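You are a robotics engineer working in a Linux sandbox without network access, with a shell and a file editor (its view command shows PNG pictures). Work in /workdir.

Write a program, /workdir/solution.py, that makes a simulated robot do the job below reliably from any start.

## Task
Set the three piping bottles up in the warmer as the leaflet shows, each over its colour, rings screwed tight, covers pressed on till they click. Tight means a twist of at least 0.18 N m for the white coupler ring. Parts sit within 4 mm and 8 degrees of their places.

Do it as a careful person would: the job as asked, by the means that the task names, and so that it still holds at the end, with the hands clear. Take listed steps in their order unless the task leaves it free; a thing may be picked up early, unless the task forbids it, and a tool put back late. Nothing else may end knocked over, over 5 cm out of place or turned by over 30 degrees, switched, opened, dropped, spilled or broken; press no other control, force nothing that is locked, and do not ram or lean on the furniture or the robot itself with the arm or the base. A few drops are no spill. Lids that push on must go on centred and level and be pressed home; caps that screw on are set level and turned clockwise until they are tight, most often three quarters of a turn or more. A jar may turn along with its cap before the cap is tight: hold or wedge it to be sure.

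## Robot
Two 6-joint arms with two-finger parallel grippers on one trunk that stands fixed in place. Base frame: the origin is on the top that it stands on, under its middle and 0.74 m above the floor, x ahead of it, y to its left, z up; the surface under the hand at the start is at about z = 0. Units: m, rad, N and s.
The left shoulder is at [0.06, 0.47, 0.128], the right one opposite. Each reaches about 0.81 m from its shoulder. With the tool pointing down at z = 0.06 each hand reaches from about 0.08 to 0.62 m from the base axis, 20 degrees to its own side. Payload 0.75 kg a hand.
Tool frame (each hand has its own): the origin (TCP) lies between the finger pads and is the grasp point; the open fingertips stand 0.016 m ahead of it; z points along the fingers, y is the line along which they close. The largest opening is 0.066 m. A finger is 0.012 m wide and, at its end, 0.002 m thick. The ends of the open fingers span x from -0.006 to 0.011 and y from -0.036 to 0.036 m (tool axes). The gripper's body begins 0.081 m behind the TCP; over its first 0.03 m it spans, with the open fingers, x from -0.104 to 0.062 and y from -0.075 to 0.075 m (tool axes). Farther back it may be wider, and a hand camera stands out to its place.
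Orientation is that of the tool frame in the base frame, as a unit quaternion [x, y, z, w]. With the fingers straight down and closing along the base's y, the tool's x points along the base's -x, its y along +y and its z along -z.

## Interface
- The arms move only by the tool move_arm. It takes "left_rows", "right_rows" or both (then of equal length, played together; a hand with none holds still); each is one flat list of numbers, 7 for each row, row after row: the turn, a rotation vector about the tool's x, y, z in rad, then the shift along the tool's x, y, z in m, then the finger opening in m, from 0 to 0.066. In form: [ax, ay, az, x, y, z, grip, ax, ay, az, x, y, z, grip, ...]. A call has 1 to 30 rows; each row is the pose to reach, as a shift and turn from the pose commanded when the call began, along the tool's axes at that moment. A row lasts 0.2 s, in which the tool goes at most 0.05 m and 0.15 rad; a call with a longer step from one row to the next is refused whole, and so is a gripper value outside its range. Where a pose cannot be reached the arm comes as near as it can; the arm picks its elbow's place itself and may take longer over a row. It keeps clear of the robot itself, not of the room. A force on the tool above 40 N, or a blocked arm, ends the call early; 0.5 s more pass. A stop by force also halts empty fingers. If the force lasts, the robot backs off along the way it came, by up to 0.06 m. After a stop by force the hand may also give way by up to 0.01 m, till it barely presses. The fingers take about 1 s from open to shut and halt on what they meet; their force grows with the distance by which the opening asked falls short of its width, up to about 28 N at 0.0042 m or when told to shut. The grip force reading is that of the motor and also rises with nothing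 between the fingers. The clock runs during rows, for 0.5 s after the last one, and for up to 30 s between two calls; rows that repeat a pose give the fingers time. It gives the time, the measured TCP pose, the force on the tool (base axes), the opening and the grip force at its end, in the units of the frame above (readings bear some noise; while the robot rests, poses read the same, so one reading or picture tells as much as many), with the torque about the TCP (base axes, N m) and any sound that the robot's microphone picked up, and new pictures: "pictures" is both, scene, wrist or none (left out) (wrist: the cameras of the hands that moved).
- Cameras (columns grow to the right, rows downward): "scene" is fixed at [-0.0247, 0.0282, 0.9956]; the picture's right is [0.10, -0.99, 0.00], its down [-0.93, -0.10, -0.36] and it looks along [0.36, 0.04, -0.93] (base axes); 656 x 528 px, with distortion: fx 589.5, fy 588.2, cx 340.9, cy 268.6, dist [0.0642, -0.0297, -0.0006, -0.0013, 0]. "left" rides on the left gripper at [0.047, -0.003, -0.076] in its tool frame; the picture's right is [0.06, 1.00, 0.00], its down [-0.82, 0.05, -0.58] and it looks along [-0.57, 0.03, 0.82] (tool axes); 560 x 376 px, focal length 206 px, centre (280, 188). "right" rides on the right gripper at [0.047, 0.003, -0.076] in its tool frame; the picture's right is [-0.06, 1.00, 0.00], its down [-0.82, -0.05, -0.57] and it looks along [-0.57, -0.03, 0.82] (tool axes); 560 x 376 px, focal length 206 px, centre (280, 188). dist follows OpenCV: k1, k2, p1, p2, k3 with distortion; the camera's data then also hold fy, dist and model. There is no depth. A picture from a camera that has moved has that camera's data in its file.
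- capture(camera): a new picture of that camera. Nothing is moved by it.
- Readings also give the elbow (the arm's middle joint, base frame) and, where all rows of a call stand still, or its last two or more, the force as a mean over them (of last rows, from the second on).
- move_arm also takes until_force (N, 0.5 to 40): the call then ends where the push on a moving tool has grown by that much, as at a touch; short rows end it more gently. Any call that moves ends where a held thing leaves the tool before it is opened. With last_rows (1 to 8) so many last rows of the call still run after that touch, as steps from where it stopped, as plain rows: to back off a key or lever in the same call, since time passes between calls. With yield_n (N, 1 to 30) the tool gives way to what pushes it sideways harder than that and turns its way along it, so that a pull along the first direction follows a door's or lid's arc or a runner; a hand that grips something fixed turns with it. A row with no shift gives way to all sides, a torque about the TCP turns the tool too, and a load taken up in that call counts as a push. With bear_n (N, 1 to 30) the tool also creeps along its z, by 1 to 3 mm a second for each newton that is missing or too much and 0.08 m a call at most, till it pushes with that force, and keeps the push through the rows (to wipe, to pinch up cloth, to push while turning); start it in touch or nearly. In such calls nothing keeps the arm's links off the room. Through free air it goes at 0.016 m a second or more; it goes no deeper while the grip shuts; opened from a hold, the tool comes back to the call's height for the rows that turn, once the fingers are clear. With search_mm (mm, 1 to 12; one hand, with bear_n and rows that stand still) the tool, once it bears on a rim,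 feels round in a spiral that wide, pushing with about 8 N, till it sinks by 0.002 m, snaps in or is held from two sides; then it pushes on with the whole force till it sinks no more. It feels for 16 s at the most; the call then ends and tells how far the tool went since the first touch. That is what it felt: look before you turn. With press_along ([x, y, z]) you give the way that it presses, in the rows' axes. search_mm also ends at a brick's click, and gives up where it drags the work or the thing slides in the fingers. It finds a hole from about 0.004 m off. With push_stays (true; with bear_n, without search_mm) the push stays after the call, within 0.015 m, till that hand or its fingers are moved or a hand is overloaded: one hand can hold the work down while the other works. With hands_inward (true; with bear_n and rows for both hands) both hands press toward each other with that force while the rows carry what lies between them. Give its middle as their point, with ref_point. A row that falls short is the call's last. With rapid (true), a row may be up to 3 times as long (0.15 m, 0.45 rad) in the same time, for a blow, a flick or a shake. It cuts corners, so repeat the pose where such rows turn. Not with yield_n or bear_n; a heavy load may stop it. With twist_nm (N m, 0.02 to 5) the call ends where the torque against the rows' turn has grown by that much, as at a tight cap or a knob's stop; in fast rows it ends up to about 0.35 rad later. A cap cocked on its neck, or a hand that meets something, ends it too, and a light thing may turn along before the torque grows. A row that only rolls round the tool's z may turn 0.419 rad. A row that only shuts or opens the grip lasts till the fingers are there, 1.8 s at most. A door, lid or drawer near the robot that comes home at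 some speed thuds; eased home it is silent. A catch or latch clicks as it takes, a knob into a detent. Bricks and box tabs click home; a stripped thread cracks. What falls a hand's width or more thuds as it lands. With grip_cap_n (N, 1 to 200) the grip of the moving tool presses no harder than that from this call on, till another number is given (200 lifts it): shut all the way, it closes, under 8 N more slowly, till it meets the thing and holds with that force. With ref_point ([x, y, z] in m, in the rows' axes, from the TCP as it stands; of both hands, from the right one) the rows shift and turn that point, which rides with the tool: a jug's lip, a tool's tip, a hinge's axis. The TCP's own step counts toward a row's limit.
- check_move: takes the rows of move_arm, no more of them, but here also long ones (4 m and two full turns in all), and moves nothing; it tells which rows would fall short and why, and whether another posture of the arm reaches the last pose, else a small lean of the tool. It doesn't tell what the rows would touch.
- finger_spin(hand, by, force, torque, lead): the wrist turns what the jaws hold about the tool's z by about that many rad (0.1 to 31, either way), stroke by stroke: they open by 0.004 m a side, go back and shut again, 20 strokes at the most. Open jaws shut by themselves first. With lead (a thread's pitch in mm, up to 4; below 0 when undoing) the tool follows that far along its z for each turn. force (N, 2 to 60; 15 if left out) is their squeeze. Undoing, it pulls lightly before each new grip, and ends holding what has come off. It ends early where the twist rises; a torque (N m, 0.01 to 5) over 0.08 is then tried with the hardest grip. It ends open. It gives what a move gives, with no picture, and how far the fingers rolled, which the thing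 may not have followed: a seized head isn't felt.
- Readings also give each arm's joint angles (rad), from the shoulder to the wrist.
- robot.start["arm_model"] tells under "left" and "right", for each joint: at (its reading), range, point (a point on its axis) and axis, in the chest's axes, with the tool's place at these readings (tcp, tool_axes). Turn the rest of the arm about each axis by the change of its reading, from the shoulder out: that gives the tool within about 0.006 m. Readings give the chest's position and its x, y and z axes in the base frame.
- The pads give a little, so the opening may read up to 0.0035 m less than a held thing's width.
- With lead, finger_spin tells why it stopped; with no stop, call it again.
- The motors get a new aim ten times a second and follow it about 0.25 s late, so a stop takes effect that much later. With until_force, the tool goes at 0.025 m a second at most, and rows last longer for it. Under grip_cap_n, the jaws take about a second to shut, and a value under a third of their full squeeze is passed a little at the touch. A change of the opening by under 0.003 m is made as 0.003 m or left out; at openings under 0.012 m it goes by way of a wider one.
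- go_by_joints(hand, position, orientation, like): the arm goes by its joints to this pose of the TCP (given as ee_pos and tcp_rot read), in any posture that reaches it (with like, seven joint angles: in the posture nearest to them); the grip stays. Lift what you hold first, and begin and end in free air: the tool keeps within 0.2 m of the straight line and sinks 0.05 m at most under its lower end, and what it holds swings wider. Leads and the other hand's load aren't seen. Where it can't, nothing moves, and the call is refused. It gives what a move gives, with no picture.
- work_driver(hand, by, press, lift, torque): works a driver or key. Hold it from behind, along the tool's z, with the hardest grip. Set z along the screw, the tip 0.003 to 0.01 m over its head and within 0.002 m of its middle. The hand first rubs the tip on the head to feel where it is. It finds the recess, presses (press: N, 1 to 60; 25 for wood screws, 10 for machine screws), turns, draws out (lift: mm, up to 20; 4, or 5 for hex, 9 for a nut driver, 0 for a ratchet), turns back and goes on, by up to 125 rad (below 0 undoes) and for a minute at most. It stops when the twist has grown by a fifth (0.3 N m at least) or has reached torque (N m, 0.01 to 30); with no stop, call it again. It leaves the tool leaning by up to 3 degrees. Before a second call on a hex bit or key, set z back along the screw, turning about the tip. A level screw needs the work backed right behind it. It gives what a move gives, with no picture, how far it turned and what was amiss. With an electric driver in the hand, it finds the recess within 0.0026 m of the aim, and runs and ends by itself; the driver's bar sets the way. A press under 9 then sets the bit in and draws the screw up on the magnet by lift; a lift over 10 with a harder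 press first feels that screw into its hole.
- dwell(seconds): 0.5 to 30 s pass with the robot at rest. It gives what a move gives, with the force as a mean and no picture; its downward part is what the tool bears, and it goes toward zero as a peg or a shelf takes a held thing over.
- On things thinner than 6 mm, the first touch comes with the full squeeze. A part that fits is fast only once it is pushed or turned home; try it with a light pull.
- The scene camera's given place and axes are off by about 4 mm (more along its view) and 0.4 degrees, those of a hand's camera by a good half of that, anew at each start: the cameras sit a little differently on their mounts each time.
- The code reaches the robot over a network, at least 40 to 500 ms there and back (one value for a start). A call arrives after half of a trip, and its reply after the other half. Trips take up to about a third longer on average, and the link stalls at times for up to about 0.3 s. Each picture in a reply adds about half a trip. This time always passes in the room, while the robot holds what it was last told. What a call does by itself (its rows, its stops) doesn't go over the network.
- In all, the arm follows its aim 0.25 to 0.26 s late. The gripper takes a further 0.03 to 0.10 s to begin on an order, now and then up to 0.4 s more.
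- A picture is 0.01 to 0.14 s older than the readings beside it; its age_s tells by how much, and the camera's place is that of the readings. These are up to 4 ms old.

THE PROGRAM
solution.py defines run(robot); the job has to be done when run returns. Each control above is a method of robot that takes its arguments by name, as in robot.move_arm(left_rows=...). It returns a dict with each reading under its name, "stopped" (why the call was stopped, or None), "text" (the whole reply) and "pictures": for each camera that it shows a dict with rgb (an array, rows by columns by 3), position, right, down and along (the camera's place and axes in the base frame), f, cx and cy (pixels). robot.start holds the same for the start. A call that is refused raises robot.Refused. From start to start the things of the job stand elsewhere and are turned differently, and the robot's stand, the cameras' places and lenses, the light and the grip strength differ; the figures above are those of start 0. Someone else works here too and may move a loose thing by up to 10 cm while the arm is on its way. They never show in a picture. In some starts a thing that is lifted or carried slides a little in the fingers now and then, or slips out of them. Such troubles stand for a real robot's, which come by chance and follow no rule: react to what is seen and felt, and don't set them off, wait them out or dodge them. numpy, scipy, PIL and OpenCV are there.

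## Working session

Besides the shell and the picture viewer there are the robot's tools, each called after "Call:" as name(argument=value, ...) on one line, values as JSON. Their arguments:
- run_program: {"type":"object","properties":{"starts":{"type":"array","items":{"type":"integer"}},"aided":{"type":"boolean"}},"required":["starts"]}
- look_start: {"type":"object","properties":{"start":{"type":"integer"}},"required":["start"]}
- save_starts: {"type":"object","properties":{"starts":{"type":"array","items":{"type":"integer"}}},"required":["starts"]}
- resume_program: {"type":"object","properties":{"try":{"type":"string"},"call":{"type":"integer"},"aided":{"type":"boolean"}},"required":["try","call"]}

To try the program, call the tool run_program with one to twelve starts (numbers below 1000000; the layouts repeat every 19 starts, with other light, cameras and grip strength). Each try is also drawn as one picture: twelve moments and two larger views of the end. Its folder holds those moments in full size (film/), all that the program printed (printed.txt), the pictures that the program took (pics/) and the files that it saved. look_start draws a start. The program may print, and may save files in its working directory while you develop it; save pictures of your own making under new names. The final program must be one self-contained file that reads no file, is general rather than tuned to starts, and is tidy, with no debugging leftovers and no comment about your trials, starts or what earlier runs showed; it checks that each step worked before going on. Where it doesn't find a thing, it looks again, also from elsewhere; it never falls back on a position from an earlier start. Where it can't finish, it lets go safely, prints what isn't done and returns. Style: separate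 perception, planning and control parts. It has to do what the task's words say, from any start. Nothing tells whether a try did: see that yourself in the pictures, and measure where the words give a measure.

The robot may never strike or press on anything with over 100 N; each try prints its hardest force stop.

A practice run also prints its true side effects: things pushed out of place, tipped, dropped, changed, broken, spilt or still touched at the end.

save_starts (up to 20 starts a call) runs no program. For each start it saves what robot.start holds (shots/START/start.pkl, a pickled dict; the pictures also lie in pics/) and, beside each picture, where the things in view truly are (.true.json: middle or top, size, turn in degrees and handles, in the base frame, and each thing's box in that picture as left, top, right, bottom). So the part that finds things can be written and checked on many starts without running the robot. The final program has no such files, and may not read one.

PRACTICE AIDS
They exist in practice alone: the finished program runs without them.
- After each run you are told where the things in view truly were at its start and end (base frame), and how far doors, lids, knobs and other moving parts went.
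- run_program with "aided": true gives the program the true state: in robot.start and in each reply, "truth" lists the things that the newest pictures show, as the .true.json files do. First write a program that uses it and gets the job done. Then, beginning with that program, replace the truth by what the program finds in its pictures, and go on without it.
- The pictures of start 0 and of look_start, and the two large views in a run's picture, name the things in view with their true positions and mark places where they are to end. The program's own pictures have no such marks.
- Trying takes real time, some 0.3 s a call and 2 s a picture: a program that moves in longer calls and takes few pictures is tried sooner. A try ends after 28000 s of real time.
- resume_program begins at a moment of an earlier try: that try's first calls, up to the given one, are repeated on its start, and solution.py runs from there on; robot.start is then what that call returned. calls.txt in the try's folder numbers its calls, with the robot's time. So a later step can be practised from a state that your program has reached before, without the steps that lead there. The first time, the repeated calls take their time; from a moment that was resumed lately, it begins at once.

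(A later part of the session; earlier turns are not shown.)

View /workdir/viz/leaf2.png

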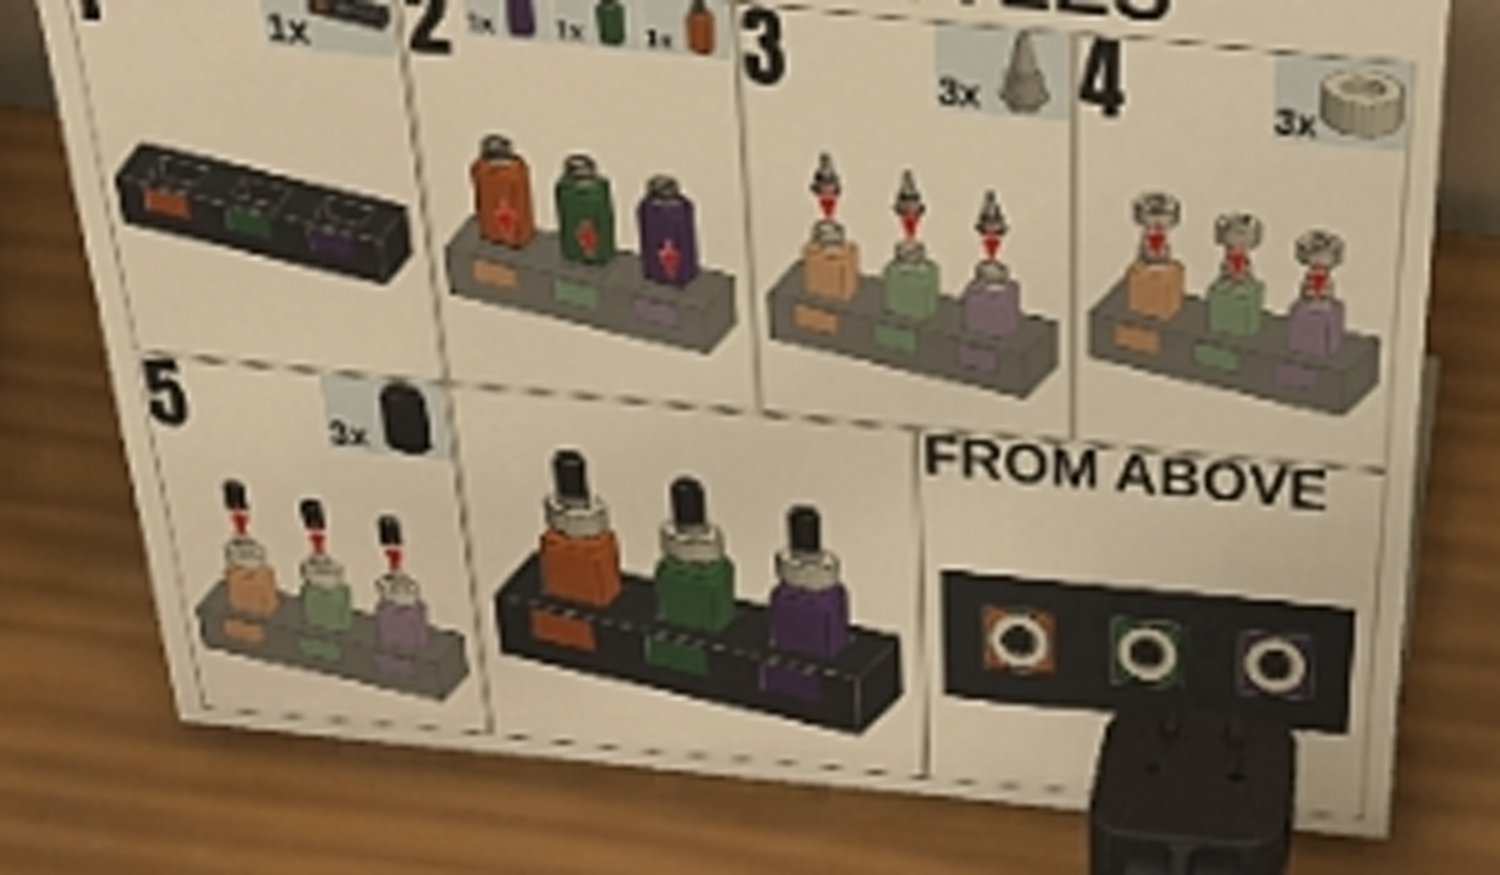

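View /workdir/viz/l0.png

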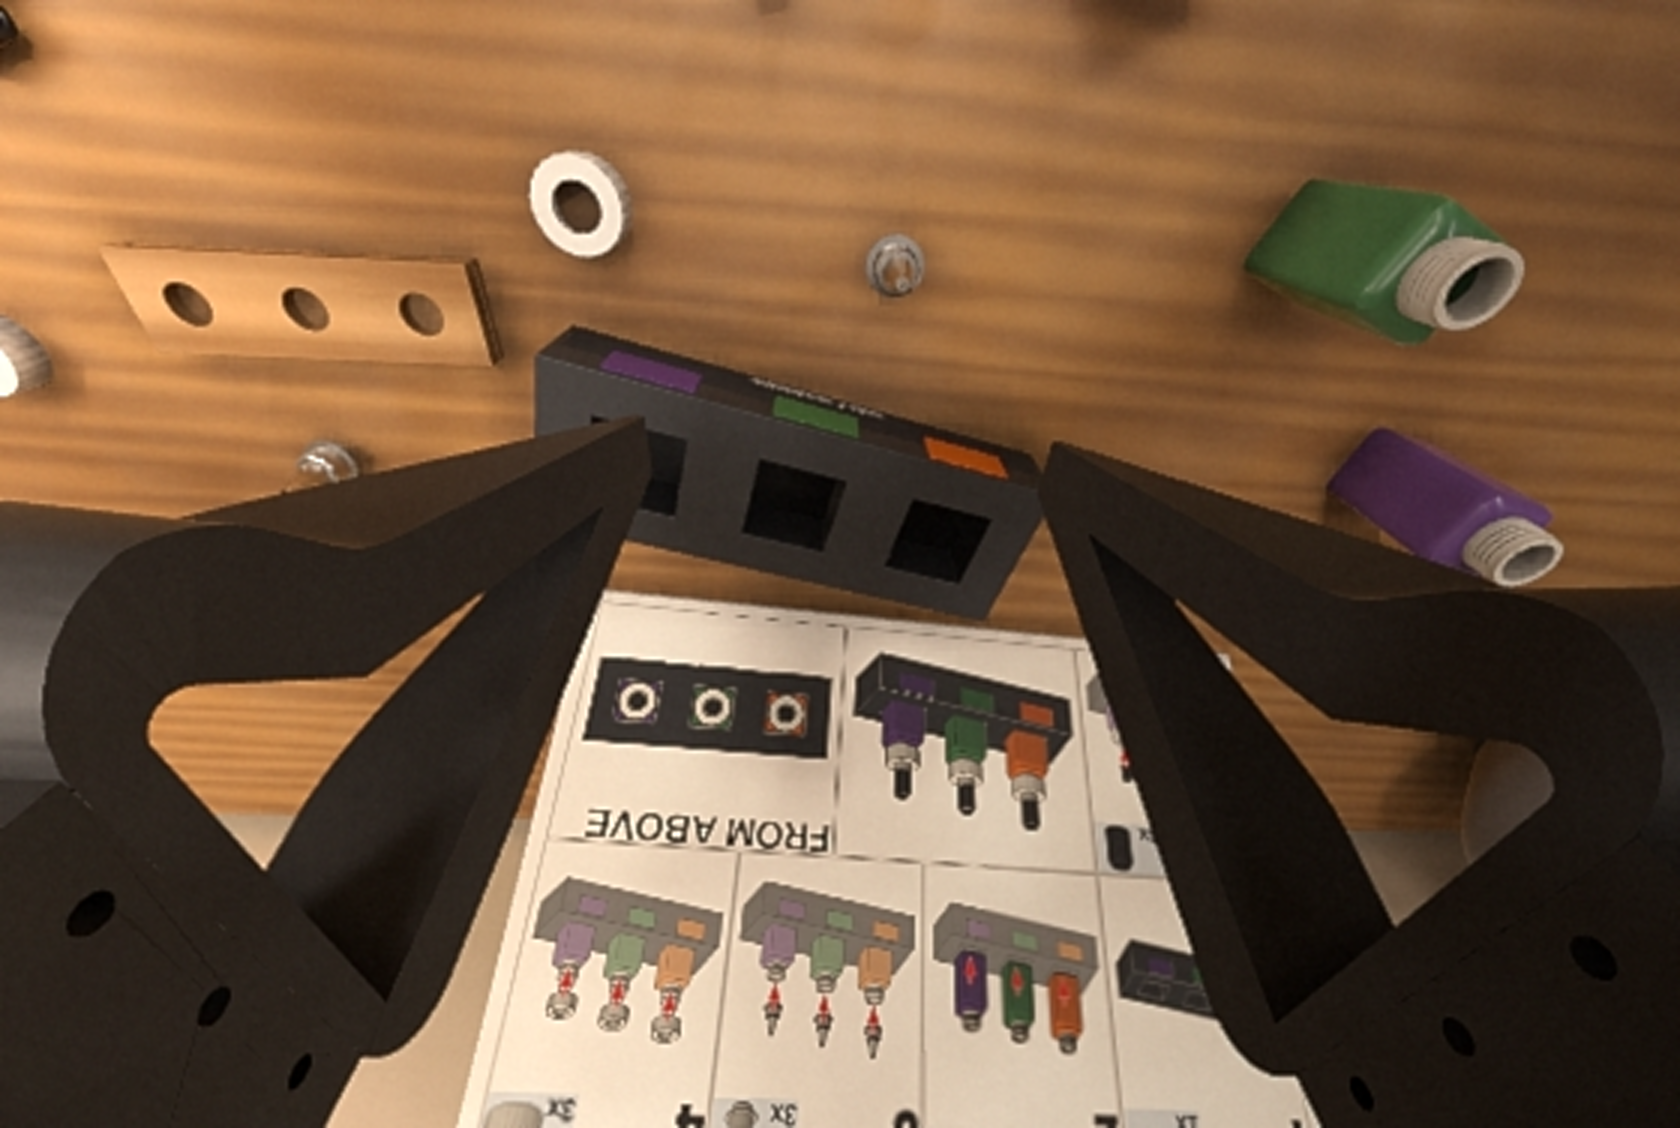

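```bash
cd /workdir; mkdir -p exp; cat > exp/base.py <<'EOF'
import numpy as np, pickle, time, os
from scipy.spatial.transform import Rotation as Rot
def Rq(q): return Rot.from_quat(q).as_matrix()
def Rv(v): return Rot.from_rotvec(v).as_matrix()
def vR(R): return Rot.from_matrix(R).as_rotvec()
DOWN=np.diag([-1.,1,-1])
def toolR(yaw,pitch=0.0):
    "yaw: heading of the camera's view; pitch>0: fingers lean forward along heading"
    return Rv([0,0,yaw])@Rv([0,-pitch,0])@DOWN
class Rig:
    def __init__(s,robot):
        s.r=robot; s.last=robot.start; s.log=[]
        s.p={h:np.array(robot.start[h+'_ee_pos']) for h in('left','right')}
        s.R={h:Rq(robot.start[h+'_tcp_rot']) for h in('left','right')}
        s.g={h:0.066 for h in('left','right')}
    def rec(s,tag,rep):
        s.last=rep
        s.log.append(dict(tag=tag,rep=rep,cmd={h:(s.p[h].copy(),s.R[h].copy(),s.g[h]) for h in s.p}))
        return rep
    def pos(s,h): return np.array(s.last[h+'_ee_pos'])
    def rot(s,h): return Rq(s.last[h+'_tcp_rot'])
    def goto(s,h,p,R=None,g=None,step=0.04,astep=0.14,hold=0,tag='',**kw):
        p=np.array(p,float); R=s.R[h] if R is None else R; g=s.g[h] if g is None else g
        while True:
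            d=s.R[h].T@(p-s.p[h]); w=vR(s.R[h].T@R)
            n=max(1,int(np.ceil(max(np.linalg.norm(d)/step,np.linalg.norm(w)/astep))))
            m=min(n,30-hold)
            rows=[]
            for i in list(range(1,m+1))+[m]*hold: rows+= [*(w*i/n),*(d*i/n),g]
            k=dict(kw) if m==n else {}
            rep=s.r.move_arm(**{h+'_rows':[float(x) for x in rows]},**k)
            s.p[h]=s.p[h]+s.R[h]@d*m/n; s.R[h]=s.R[h]@Rv(w*m/n); s.g[h]=g
            s.rec(tag,rep)
            if m==n or rep['stopped']: break
        e=s.pos(h)-s.p[h]
        print(tag,h,'t=%.1f'%rep['clock'],'pos',s.pos(h),'err mm',(e*1e3).round(1),'deg',np.degrees(vR(s.rot(h)@s.R[h].T)).round(1),'F',rep[h+'_contact_force'],'gap',rep[h+'_finger_gap'],rep[h+'_finger_force'],rep['stopped'])
        return rep
    def save(s,name='log.pkl'): pickle.dump(s.log,open(name,'wb'))
EOF
cat > exp/e1.py <<'EOF'
def run(robot):
    print(os.getcwd(), os.path.exists('/workdir/exp'), dir(robot))
    r=Rig(robot)
    t0=time.time()
    rep=r.goto('left',r.p['left'],pictures='wrist',tag='stay')
    print(rep['text']); print(rep.keys()); print(rep.get('truth'))
    r.goto('right',[0.25,-0.33,0.25],toolR(0.6),tag='park')
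    # tip at .234,.095
    y=-1.0; d=np.array([np.cos(y),np.sin(y),0]); tip=np.array([.234,.095,0])
    r.goto('left',tip+[0,0,.2],toolR(y),pictures='both',tag='a')
    r.goto('left',tip+[0,0,.11],toolR(y),pictures='wrist',tag='b')
    r.goto('left',tip+[0,0,.07],toolR(y),pictures='wrist',tag='c')
    r.goto('left',tip+[0,0,.045],toolR(y),pictures='wrist',tag='d')
    r.goto('left',tip+[0,0,.12],toolR(y),tag='e')
    # cover .268 -.194, ring .314 .018
    ring=np.array([.314,.018,0])
    r.goto('left',ring+[0,0,.12],toolR(y),pictures='wrist',tag='ring')
    r.goto('left',ring+[0,0,.045],toolR(y),pictures='wrist',tag='ring')
    r.goto('left',ring+[0,0,.16],toolR(y),tag='ring')
    w=np.array([.434,.107,0])
    r.goto('left',w+[-.03,0,.16],toolR(-.24),pictures='both',tag='warm')
    r.goto('left',w+[-.02,0,.09],toolR(-.24),pictures='wrist',tag='warm')
    r.goto('left',w+[-.09,0.02,.09],toolR(-.24),pictures='wrist',tag='warm')
    r.goto('left',[.3,.2,.2],toolR(-.7),tag='up')
    b=np.array([.316,.331,0])
    r.goto('left',b+[0,0,.2],toolR(-.5),pictures='wrist',tag='bottle')
    r.goto('left',b+[0,0,.125],toolR(-.5),pictures='wrist',tag='bottle')
    r.goto('left',b+[0,0,.25],toolR(-.5),tag='bottle')
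    c=np.array([.268,-.194,0]); y=np.radians(114)
    r.goto('right',c+[0,0,.15],toolR(y),pictures='both',tag='cover')
    r.goto('right',c+[0,0,.045],toolR(y),pictures='wrist',tag='cover')
    r.goto('right',c+[0,0,.045],toolR(y,.5),pictures='wrist',tag='cover')
    r.goto('right',c+[0,0,.1],toolR(y),tag='cover')
    y=np.radians(24)
    r.goto('right',c+[0,0,.045],toolR(y),pictures='wrist',tag='cover')
    r.goto('right',c+[0,0,.1],toolR(y),tag='cover')
    y=np.radians(-66)
    r.goto('right',c+[0,0,.1],toolR(y),tag='cover')
    r.goto('right',c+[0,0,.045],toolR(y),pictures='wrist',tag='cover')
    r.goto('right',c+[0,0,.2],toolR(y),g=0.0,hold=5,pictures='both',tag='cover')
    print(robot.check_move(right_rows=[0,0,0,0.0,0.9,0,0.03]))
    print(robot.capture(camera='scene').keys())
    print(time.time()-t0)
    r.save()
EOF
cat exp/base.py exp/e1.py > solution.py
```

```text
(no output)
```

Call:
run_program(starts=[0], aided=true)

```text
start 0: the program ran to its end; ended at 47 s after 28 calls; force stops 0; side effects: none; picture: runs/003_start0/film.png
truly, at the start (base frame, m): melt warmer middle [0.434, 0.107, 0.023], turned -104.0 degrees; orange piping bottle middle [0.215, 0.224, 0.046], turned -149.0 degrees; steel piping tip middle [0.234, 0.095, 0.021], turned 19.0 degrees; green piping bottle middle [0.316, 0.331, 0.046], turned -113.0 degrees; steel piping tip middle [0.332, 0.15, 0.021], turned 105.0 degrees; purple piping bottle middle [0.421, 0.425, 0.046], turned 165.0 degrees; steel piping tip middle [0.439, -0.136, 0.021], turned 95.0 degrees; white coupler ring middle [0.314, 0.018, 0.008], turned -108.0 degrees; black tip cover middle [0.142, 0.153, 0.01], turned -17.0 degrees; white coupler ring middle [0.388, -0.27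, 0.008], turned 155.0 degrees; black tip cover middle [0.268, -0.194, 0.01], turned -66.0 degrees; white coupler ring middle [0.128, -0.001, 0.008], turned -109.0 degrees; black tip cover middle [0.083, -0.109, 0.01], turned -78.0 degrees; nozzle block middle [0.36, -0.11, 0.007], turned -90.0 degrees; leaflet middle [0.637, 0.181, 0.133], turned -95.0 degrees
truly, at the end (base frame, m): melt warmer middle [0.434, 0.107, 0.023], turned -104.0 degrees; orange piping bottle middle [0.215, 0.224, 0.046], turned -149.0 degrees; steel piping tip middle [0.234, 0.095, 0.021], turned 19.0 degrees; green piping bottle middle [0.316, 0.331, 0.046], turned -113.0 degrees; steel piping tip middle [0.332, 0.15, 0.021], turned 105.0 degrees; purple piping bottle middle [0.421, 0.425, 0.046], turned 165.0 degrees; steel piping tip middle [0.439, -0.136, 0.021], turned 95.0 degrees; white coupler ring middle [0.314, 0.018, 0.008], turned -108.0 degrees; black tip cover middle [0.142, 0.153, 0.01], turned -17.0 degrees; white coupler ring middle [0.388, -0.27, 0.008], turned 155.0 degrees; black tip cover middle [0.268, -0.194, 0.01], turned -66.0 degrees; white coupler ring middle [0.128, -0.001, 0.008], turned -109.0 degrees; black tip cover middle [0.083, -0.109, 0.01], turned -78.0 degrees; nozzle block middle [0.36, -0.11, 0.007], turned -90.0 degrees; leaflet middle [0.637, 0.181, 0.133], turned -95.0 degrees
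ad; no clear posture reaches the last pose from here)', 'right hand would fall short': 'row 1 (row 1: the arm is stretched; short by 0.687 m and 0.0 rad; no clear posture reaches the last pose from here)', 'truth': [{'name': 'melt warmer', 'centre': [0.434, 0.107, 0.023], 'size': [0.24, 0.084, 0.046], 'yaw': -104.0, 'tilt': 0, 'foot_top_z': [0.0, 0.046]}, {'name': 'orange piping bottle', 'centre': [0.215, 0.224, 0.046], 'size': [0.04, 0.04, 0.092], 'yaw': -149.0, 'tilt': 0, 'foot_top_z': [0.0, 0.092]}, {'name': 'steel piping tip', 'centre': [0.234, 0.095, 0.021], 'size': [0.025, 0.025, 0.041], 'yaw': 19.0, 'tilt': 0, 'foot_top_z': [0.0, 0.041]}, {'name': 'green piping bottle', 'centre': [0.316, 0.331, 0.046], 'size': [0.04, 0.04, 0.092], 'yaw': -113.0, 'tilt': 0, 'foot_top_z': [0.0, 0.092]}, {'name': 'steel piping tip', 'centre': [0.332, 0.15, 0.021], 'size': [0.025, 0.025, 0.041], 'yaw': 105.0, 'tilt': 0, 'foot_top_z': [0.0, 0.041]}, {'name': 'purple piping bottle', 'centre': [0.421, 0.425, 0.046], 'size': [0.04, 0.04, 0.092], 'yaw': 165.0, 'tilt': 0, 'foot_top_z': [0.0, 0.092]}, {'name': 'steel piping tip', 'centre': [0.439, -0.136, 0.021], 'size': [0.025, 0.025, 0.041], 'yaw': 95.0, 'tilt': 0, 'foot_top_z': [0.0, 0.041]}, {'name': 'white coupler ring', 'centre': [0.314, 0.018, 0.008], 'size': [0.037, 0.037, 0.016], 'yaw': -108.0, 'tilt': 0, 'foot_top_z': [0.0, 0.016]}, {'name': 'black tip cover', 'centre': [0.142, 0.153, 0.01], 'size': [0.02, 0.02, 0.026], 'yaw': -17.0, 'tilt': 90, 'foot_top_z': [0.0, 0.02]}, {'name': 'white coupler ring', 'centre': [0.388, -0.27, 0.008], 'size': [0.037, 0.037, 0.016], 'yaw': 155.0, 'tilt': 0, 'foot_top_z': [0.0, 0.016]}, {'name': 'black tip cover', 'centre': [0.268, -0.194, 0.01], 'size': [0.02, 0.02, 0.026], 'yaw': -66.0, 'tilt': 90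, 'foot_top_z': [0.0, 0.02]}, {'name': 'white coupler ring', 'centre': [0.128, -0.001, 0.008], 'size': [0.037, 0.037, 0.016], 'yaw': -109.0, 'tilt': 0, 'foot_top_z': [0.0, 0.016]}, {'name': 'black tip cover', 'centre': [0.083, -0.109, 0.01], 'size': [0.02, 0.02, 0.026], 'yaw': -78.0, 'tilt': 90, 'foot_top_z': [0.0, 0.02]}, {'name': 'nozzle block', 'centre': [0.36, -0.11, 0.007], 'size': [0.15, 0.044, 0.014], 'yaw': -90.0, 'tilt': 0, 'foot_top_z': [0.0, 0.014]}, {'name': 'leaflet', 'centre': [0.637, 0.181, 0.133], 'size': [0.42, 0.193, 0.265], 'yaw': -95.0, 'tilt': 0, 'foot_top_z': [0.0, 0.265]}], 'pictures': {}}
dict_keys(['stopped', 'text', 'taken', 'truth', 'pictures'])
42.81882309913635
```

```bash
cd /workdir; ls runs/003_start0 runs/003_start0/pics | head -70; cut -c1-260 runs/003_start0/printed.txt | head -70; head -5 runs/003_start0/calls.txt
```

```text
runs/003_start0:
calls.txt
film
film.png
log.pkl
pics
printed.txt
solution.py

runs/003_start0/pics:
000_left.json
000_left.png
000_right.json
000_right.png
000_scene.json
000_scene.png
001_left.json
001_left.png
003_left.json
003_left.png
003_scene.json
003_scene.png
004_left.json
004_left.png
005_left.json
005_left.png
006_left.json
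006_left.png
009_left.json
009_left.png
010_left.json
010_left.png
012_left.json
012_left.png
012_scene.json
012_scene.png
013_left.json
013_left.png
014_left.json
014_left.png
016_left.json
016_left.png
018_left.json
018_left.png
020_right.json
020_right.png
020_scene.json
020_scene.png
021_right.json
021_right.png
022_right.json
022_right.png
025_right.json
025_right.png
029_right.json
029_right.png
030_right.json
030_right.png
030_scene.json
030_scene.png
032_scene.json
032_scene.png
/workdir/runs/003_start0 True ['Refused', '__class__', '__delattr__', '__dict__', '__dir__', '__doc__', '__eq__', '__firstlineno__', '__format__', '__ge__', '__getattr__', '__getattribute__', '__getstate__', '__gt__', '__hash__', '__init__', '__init_subclass__
stay left t=0.9 pos [0.329  0.1255 0.2258] err mm [-0.1 -0.2  0. ] deg [0. 0. 0.] F [-0.3, 1.2, -0.7] gap 0.0661 0.1 None
clock: 0.9
left_ee_pos: [0.329, 0.1255, 0.2258]
left_tcp_rot: [0.003, 1.0, 0.006, -0.005]
left_contact_force: [-0.3, 1.2, -0.7]
left_mean force: [0.0, 0.47, -0.07]
left_ft_torque: [-0.02, -0.08, 0.04]
left_finger_gap: 0.0661
left_finger_force: 0.1
left_joint angles: [0.908, 0.284, 0.0, 1.197, 0.002, 1.676, 0.901]
left_elbow: [0.1469, 0.359, 0.399]
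right_ee_pos: [0.3379, -0.101, 0.2258]
right_tcp_rot: [-0.002, 1.0, -0.005, -0.004]
right_contact_force: [0.9, 2.5, 1.5]
right_mean force: [1.36, 2.36, 1.6]
right_ft_torque: [-0.13, 0.09, 0.0]
right_finger_gap: 0.0661
right_finger_force: 0.1
right_joint angles: [0.925, 0.384, 0.0, 1.047, 0.002, 1.724, 0.92]
right_elbow: [0.161, -0.336, 0.3839]
left joints allow a turn about the tool's z of: [3.84, -2.094]
chest position: [0.0001, 0.0001, 0.1282]
chest axes: [[1.0, 0.0, 0.0], [0.0, 1.0, 0.0], [0.0, 0.0, 1.0]]
dict_keys(['stopped', 'text', 'clock', 'left_ee_pos', 'left_tcp_rot', 'left_contact_force', 'left_mean force', 'left_ft_torque', 'left_finger_gap', 'left_finger_force', 'left_joint angles', 'left_elbow', 'right_ee_pos', 'right_tcp_rot', 'right_contact_force', 
[{'name': 'melt warmer', 'centre': [0.434, 0.107, 0.023], 'size': [0.24, 0.084, 0.046], 'yaw': -104.0, 'tilt': 0, 'foot_top_z': [0.0, 0.046]}, {'name': 'orange piping bottle', 'centre': [0.215, 0.224, 0.046], 'size': [0.04, 0.04, 0.092], 'yaw': -149.0, 'tilt':
park right t=3.2 pos [ 0.2514 -0.3285  0.2503] err mm [1.4 1.5 0.3] deg [ 0.6 -0.3 -0.4] F [3.1, 1.9, 0.5] gap 0.0661 0.0 None
a left t=5.6 pos [0.236  0.0941 0.1948] err mm [ 2.  -0.9 -5.2] deg [0.8 0.1 0.5] F [3.4, -7.0, 2.3] gap 0.0661 0.0 None
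b left t=7.2 pos [0.2351 0.0942 0.1152] err mm [ 1.1 -0.8  5.2] deg [-0.4 -0.5  0.3] F [0.4, -1.3, 2.3] gap 0.0661 0.1 None
c left t=8.3 pos [0.2354 0.0933 0.0746] err mm [ 1.4 -1.7  4.6] deg [-0.4 -0.5  0.3] F [2.3, -0.7, 2.1] gap 0.0661 0.0 None
d left t=9.5 pos [0.2355 0.0934 0.0492] err mm [ 1.5 -1.6  4.2] deg [-0.4 -0.5  0.3] F [0.3, -1.3, 2.1] gap 0.0661 0.1 None
e left t=10.8 pos [0.2336 0.0965 0.1105] err mm [-0.4  1.5 -9.5] deg [1.2 0.3 0.2] F [0.3, 0.3, -1.6] gap 0.0661 0.0 None
ring left t=12.2 pos [0.3144 0.0191 0.1198] err mm [ 0.4  1.1 -0.2] deg [ 0.1 -0.2  0.1] F [-3.6, 7.8, -0.7] gap 0.0661 0.0 None
ring left t=13.5 pos [0.3166 0.0162 0.0533] err mm [ 2.6 -1.8  8.3] deg [-0.4 -0.4  0.1] F [-0.6, -2.0, 2.2] gap 0.0661 0.1 None
ring left t=15.0 pos [0.3147 0.0184 0.146 ] err mm [  0.7   0.4 -14. ] deg [ 1.5  0.5 -0.1] F [0.5, -0.4, -2.7] gap 0.0661 0.1 None
warm left t=17.0 pos [0.405  0.1084 0.1502] err mm [ 1.   1.4 -9.8] deg [ 0.7  1.  -0. ] F [8.0, -7.0, 1.9] gap 0.0661 0.1 None
warm left t=18.4 pos [0.4151 0.1052 0.0961] err mm [ 1.1 -1.8  6.1] deg [-0.6 -0.2  0.1] F [0.3, -1.3, 1.8] gap 0.0661 0.1 None
warm left t=19.8 pos [0.3459 0.1258 0.0843] err mm [ 1.9 -1.2 -5.7] deg [ 0.4  0.8 -0.1] F [4.1, -5.2, 0.5] gap 0.0661 0.0 None
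up left t=21.5 pos [0.3029 0.195  0.1982] err mm [ 2.9 -5.  -1.8] deg [-0.1  0.   0.2] F [3.8, -5.2, 1.4] gap 0.0661 0.0 None
bottle left t=23.0 pos [0.316  0.3295 0.1978] err mm [ 0.  -1.5 -2.2] deg [-0.3  0.2 -0.3] F [4.1, -2.7, 1.2] gap 0.0661 0.1 None
bottle left t=24.4 pos [0.3154 0.3298 0.1293] err mm [-0.6 -1.2  4.3] deg [-0.6 -0.7  0. ] F [0.2, -0.2, 2.0] gap 0.0661 0.1 None
bottle left t=26.1 pos [0.3157 0.3333 0.2431] err mm [-0.3  2.3 -6.9] deg [-0.1  0.6  0.2] F [0.6, -1.1, -3.4] gap 0.0661 0.0 None
cover right t=28.8 pos [ 0.2668 -0.1981  0.1516] err mm [-1.2 -4.1  1.6] deg [ 0.  -0.2 -0.3] F [-3.6, -3.2, -0.2] gap 0.0661 0.1 None
cover right t=30.5 pos [ 0.2714 -0.1921  0.0492] err mm [3.4 1.9 4.2] deg [ 0.7 -0.6 -0.2] F [-0.4, 0.6, 1.7] gap 0.0661 0.1 None
cover right t=32.2 pos [ 0.2705 -0.1922  0.0459] err mm [2.5 1.8 0.9] deg [ 0.1 -0.4  0.2] F [2.4, 2.1, -0.6] gap 0.0661 0.1 None
cover right t=34.0 pos [ 0.267  -0.195   0.0972] err mm [-1.  -1.  -2.8] deg [ 0.   0.3 -0.1] F [-0.6, -0.9, -1.9] gap 0.0661 0.0 None
cover right t=37.2 pos [ 0.27   -0.1923  0.0509] err mm [2.  1.7 5.9] deg [ 0.7 -0.3  0.2] F [0.5, -0.3, 3.4] gap 0.0661 0.1 None
cover right t=38.5 pos [ 0.268  -0.1954  0.0944] err mm [ 0.  -1.4 -5.6] deg [-0.7  0.3  0.1] F [0.9, 0.2, -2.3] gap 0.0661 0.1 None
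cover right t=41.7 pos [ 0.2674 -0.1946  0.0972] err mm [-0.6 -0.6 -2.8] deg [-0.4  0.2  0.4] F [0.7, 1.1, -2.5] gap 0.0661 0.1 None
cover right t=42.9 pos [ 0.2696 -0.1917  0.0501] err mm [1.6 2.3 5.1] deg [ 0.5 -0.5  0.1] F [0.1, 0.6, 2.4] gap 0.0661 0.1 None
cover right t=45.6 pos [ 0.2666 -0.1956  0.1955] err mm [-1.4 -1.6 -4.5] deg [-0.5  0.5  0.1] F [1.0, 2.5, -2.3] gap 0.0 21.4 None
{'stopped': None, 'text': 'right hand would fall short: row 1 (row 1: the arm is stretched; short by 0.687 m and 0.0 rad; no clear posture reaches the last pose from here)', 'right hand would fall short': 'row 1 (row 1: the arm is stretched; short by 0.687 m a
dict_keys(['stopped', 'text', 'taken', 'truth', 'pictures'])
42.81882309913635
1 0.9 s move_arm
2 3.2 s move_arm
3 5.6 s move_arm
4 7.2 s move_arm
5 8.3 s move_arm
```

```bash
cd /workdir; cat > mont.py <<'EOF'
import sys,cv2,numpy as np
def mont(files,out,cols=3,scale=1.0,crop=None):
    ims=[]
    for f in files:
        im=cv2.imread(f) if isinstance(f,str) else f
        if crop: im=im[crop[1]:crop[3],crop[0]:crop[2]]
        im=cv2.resize(im,None,fx=scale,fy=scale,interpolation=cv2.INTER_CUBIC)
        if isinstance(f,str): cv2.putText(im,f.split('/')[-1][:-4],(5,18),0,.6,(0,255,255),1)
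        ims.append(im)
    H=max(i.shape[0] for i in ims);W=max(i.shape[1] for i in ims)
    rows=(len(ims)+cols-1)//cols
    o=np.zeros((H*rows,W*cols,3),np.uint8)
    for k,i in enumerate(ims): o[k//cols*H:k//cols*H+i.shape[0],k%cols*W:k%cols*W+i.shape[1]]=i
    cv2.imwrite(out,o)
if __name__=='__main__':
    import argparse
    a=argparse.ArgumentParser();a.add_argument('f',nargs='+');a.add_argument('-o',default='viz/m.png');a.add_argument('-c',type=int,default=3);a.add_argument('-s',type=float,default=1);a.add_argument('--crop')
    a=a.parse_args();mont(a.f,a.o,a.c,a.s,[int(x) for x in a.crop.split(',')] if a.crop else None)
EOF
cd runs/003_start0/pics; python3 ../../../mont.py 005_left.png 006_left.png 010_left.png 012_left.png 013_left.png 014_left.png 018_left.png 021_right.png 022_right.png 025_right.png 029_right.png 030_right.png -o /workdir/viz/m.png
```

```text
(no output)
```

View /workdir/viz/m.png

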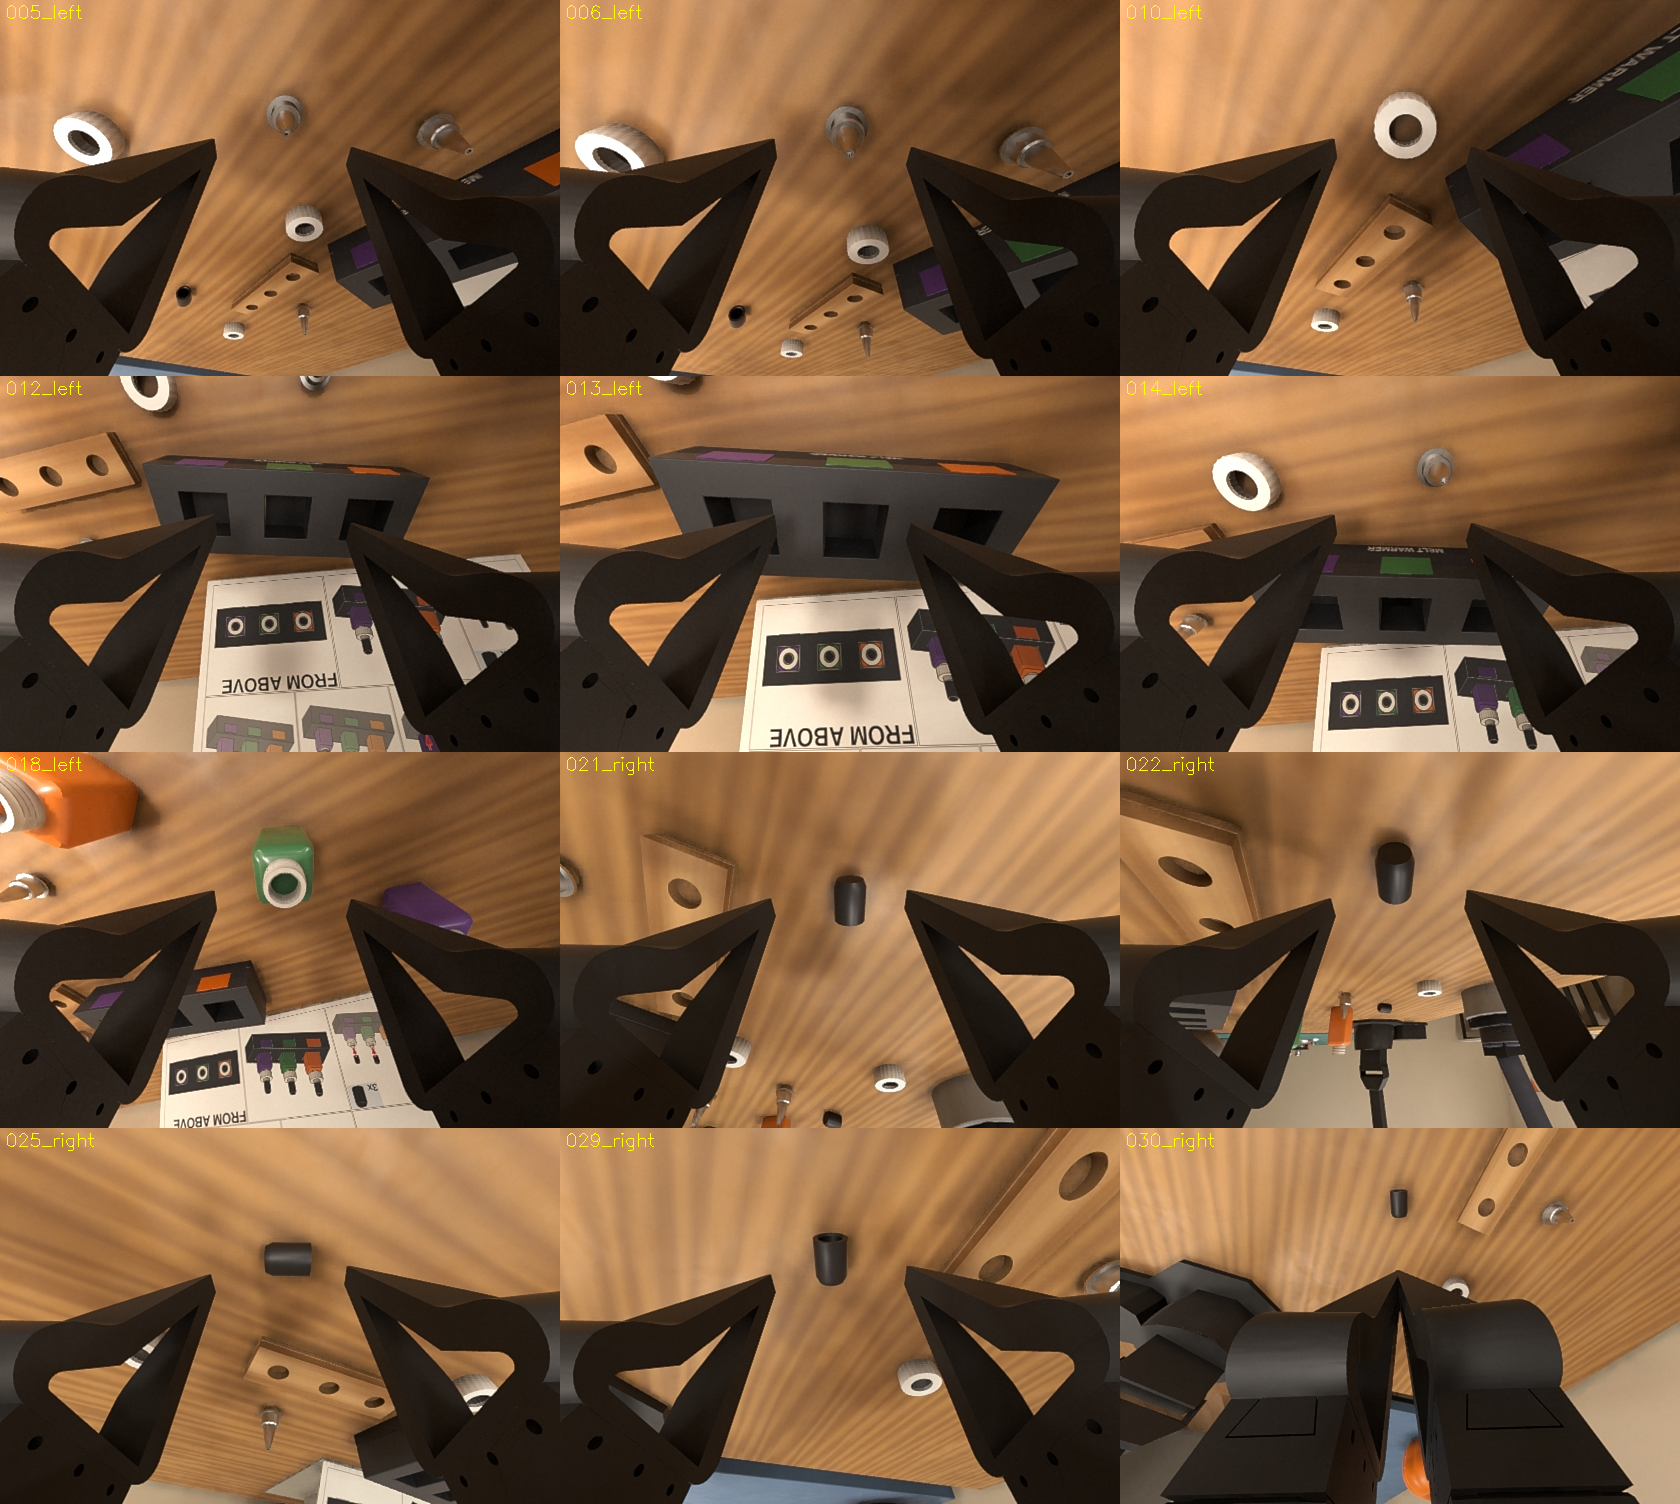

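```bash
cd /workdir; python3 -c "
from mont import mont
import cv2
P='runs/003_start0/pics/'
def c(f,x,y,r=50): return cv2.imread(P+f)[max(0,y-r):y+r,max(0,x-r):x+r]
mont([c('006_left.png',287,132),c('006_left.png',478,152),c('006_left.png',305,326),c('025_right.png',270,300),c('010_left.png',286,125),c('018_left.png',284,118),c('021_right.png',290,148),c('025_right.png',288,131),c('029_right.png',270,131),c('022_right.png',275,120),c('006_left.png',306,245),c('018_left.png',50,110)],'viz/m.png',4,4.5)
"
```

```text
(no output)
```

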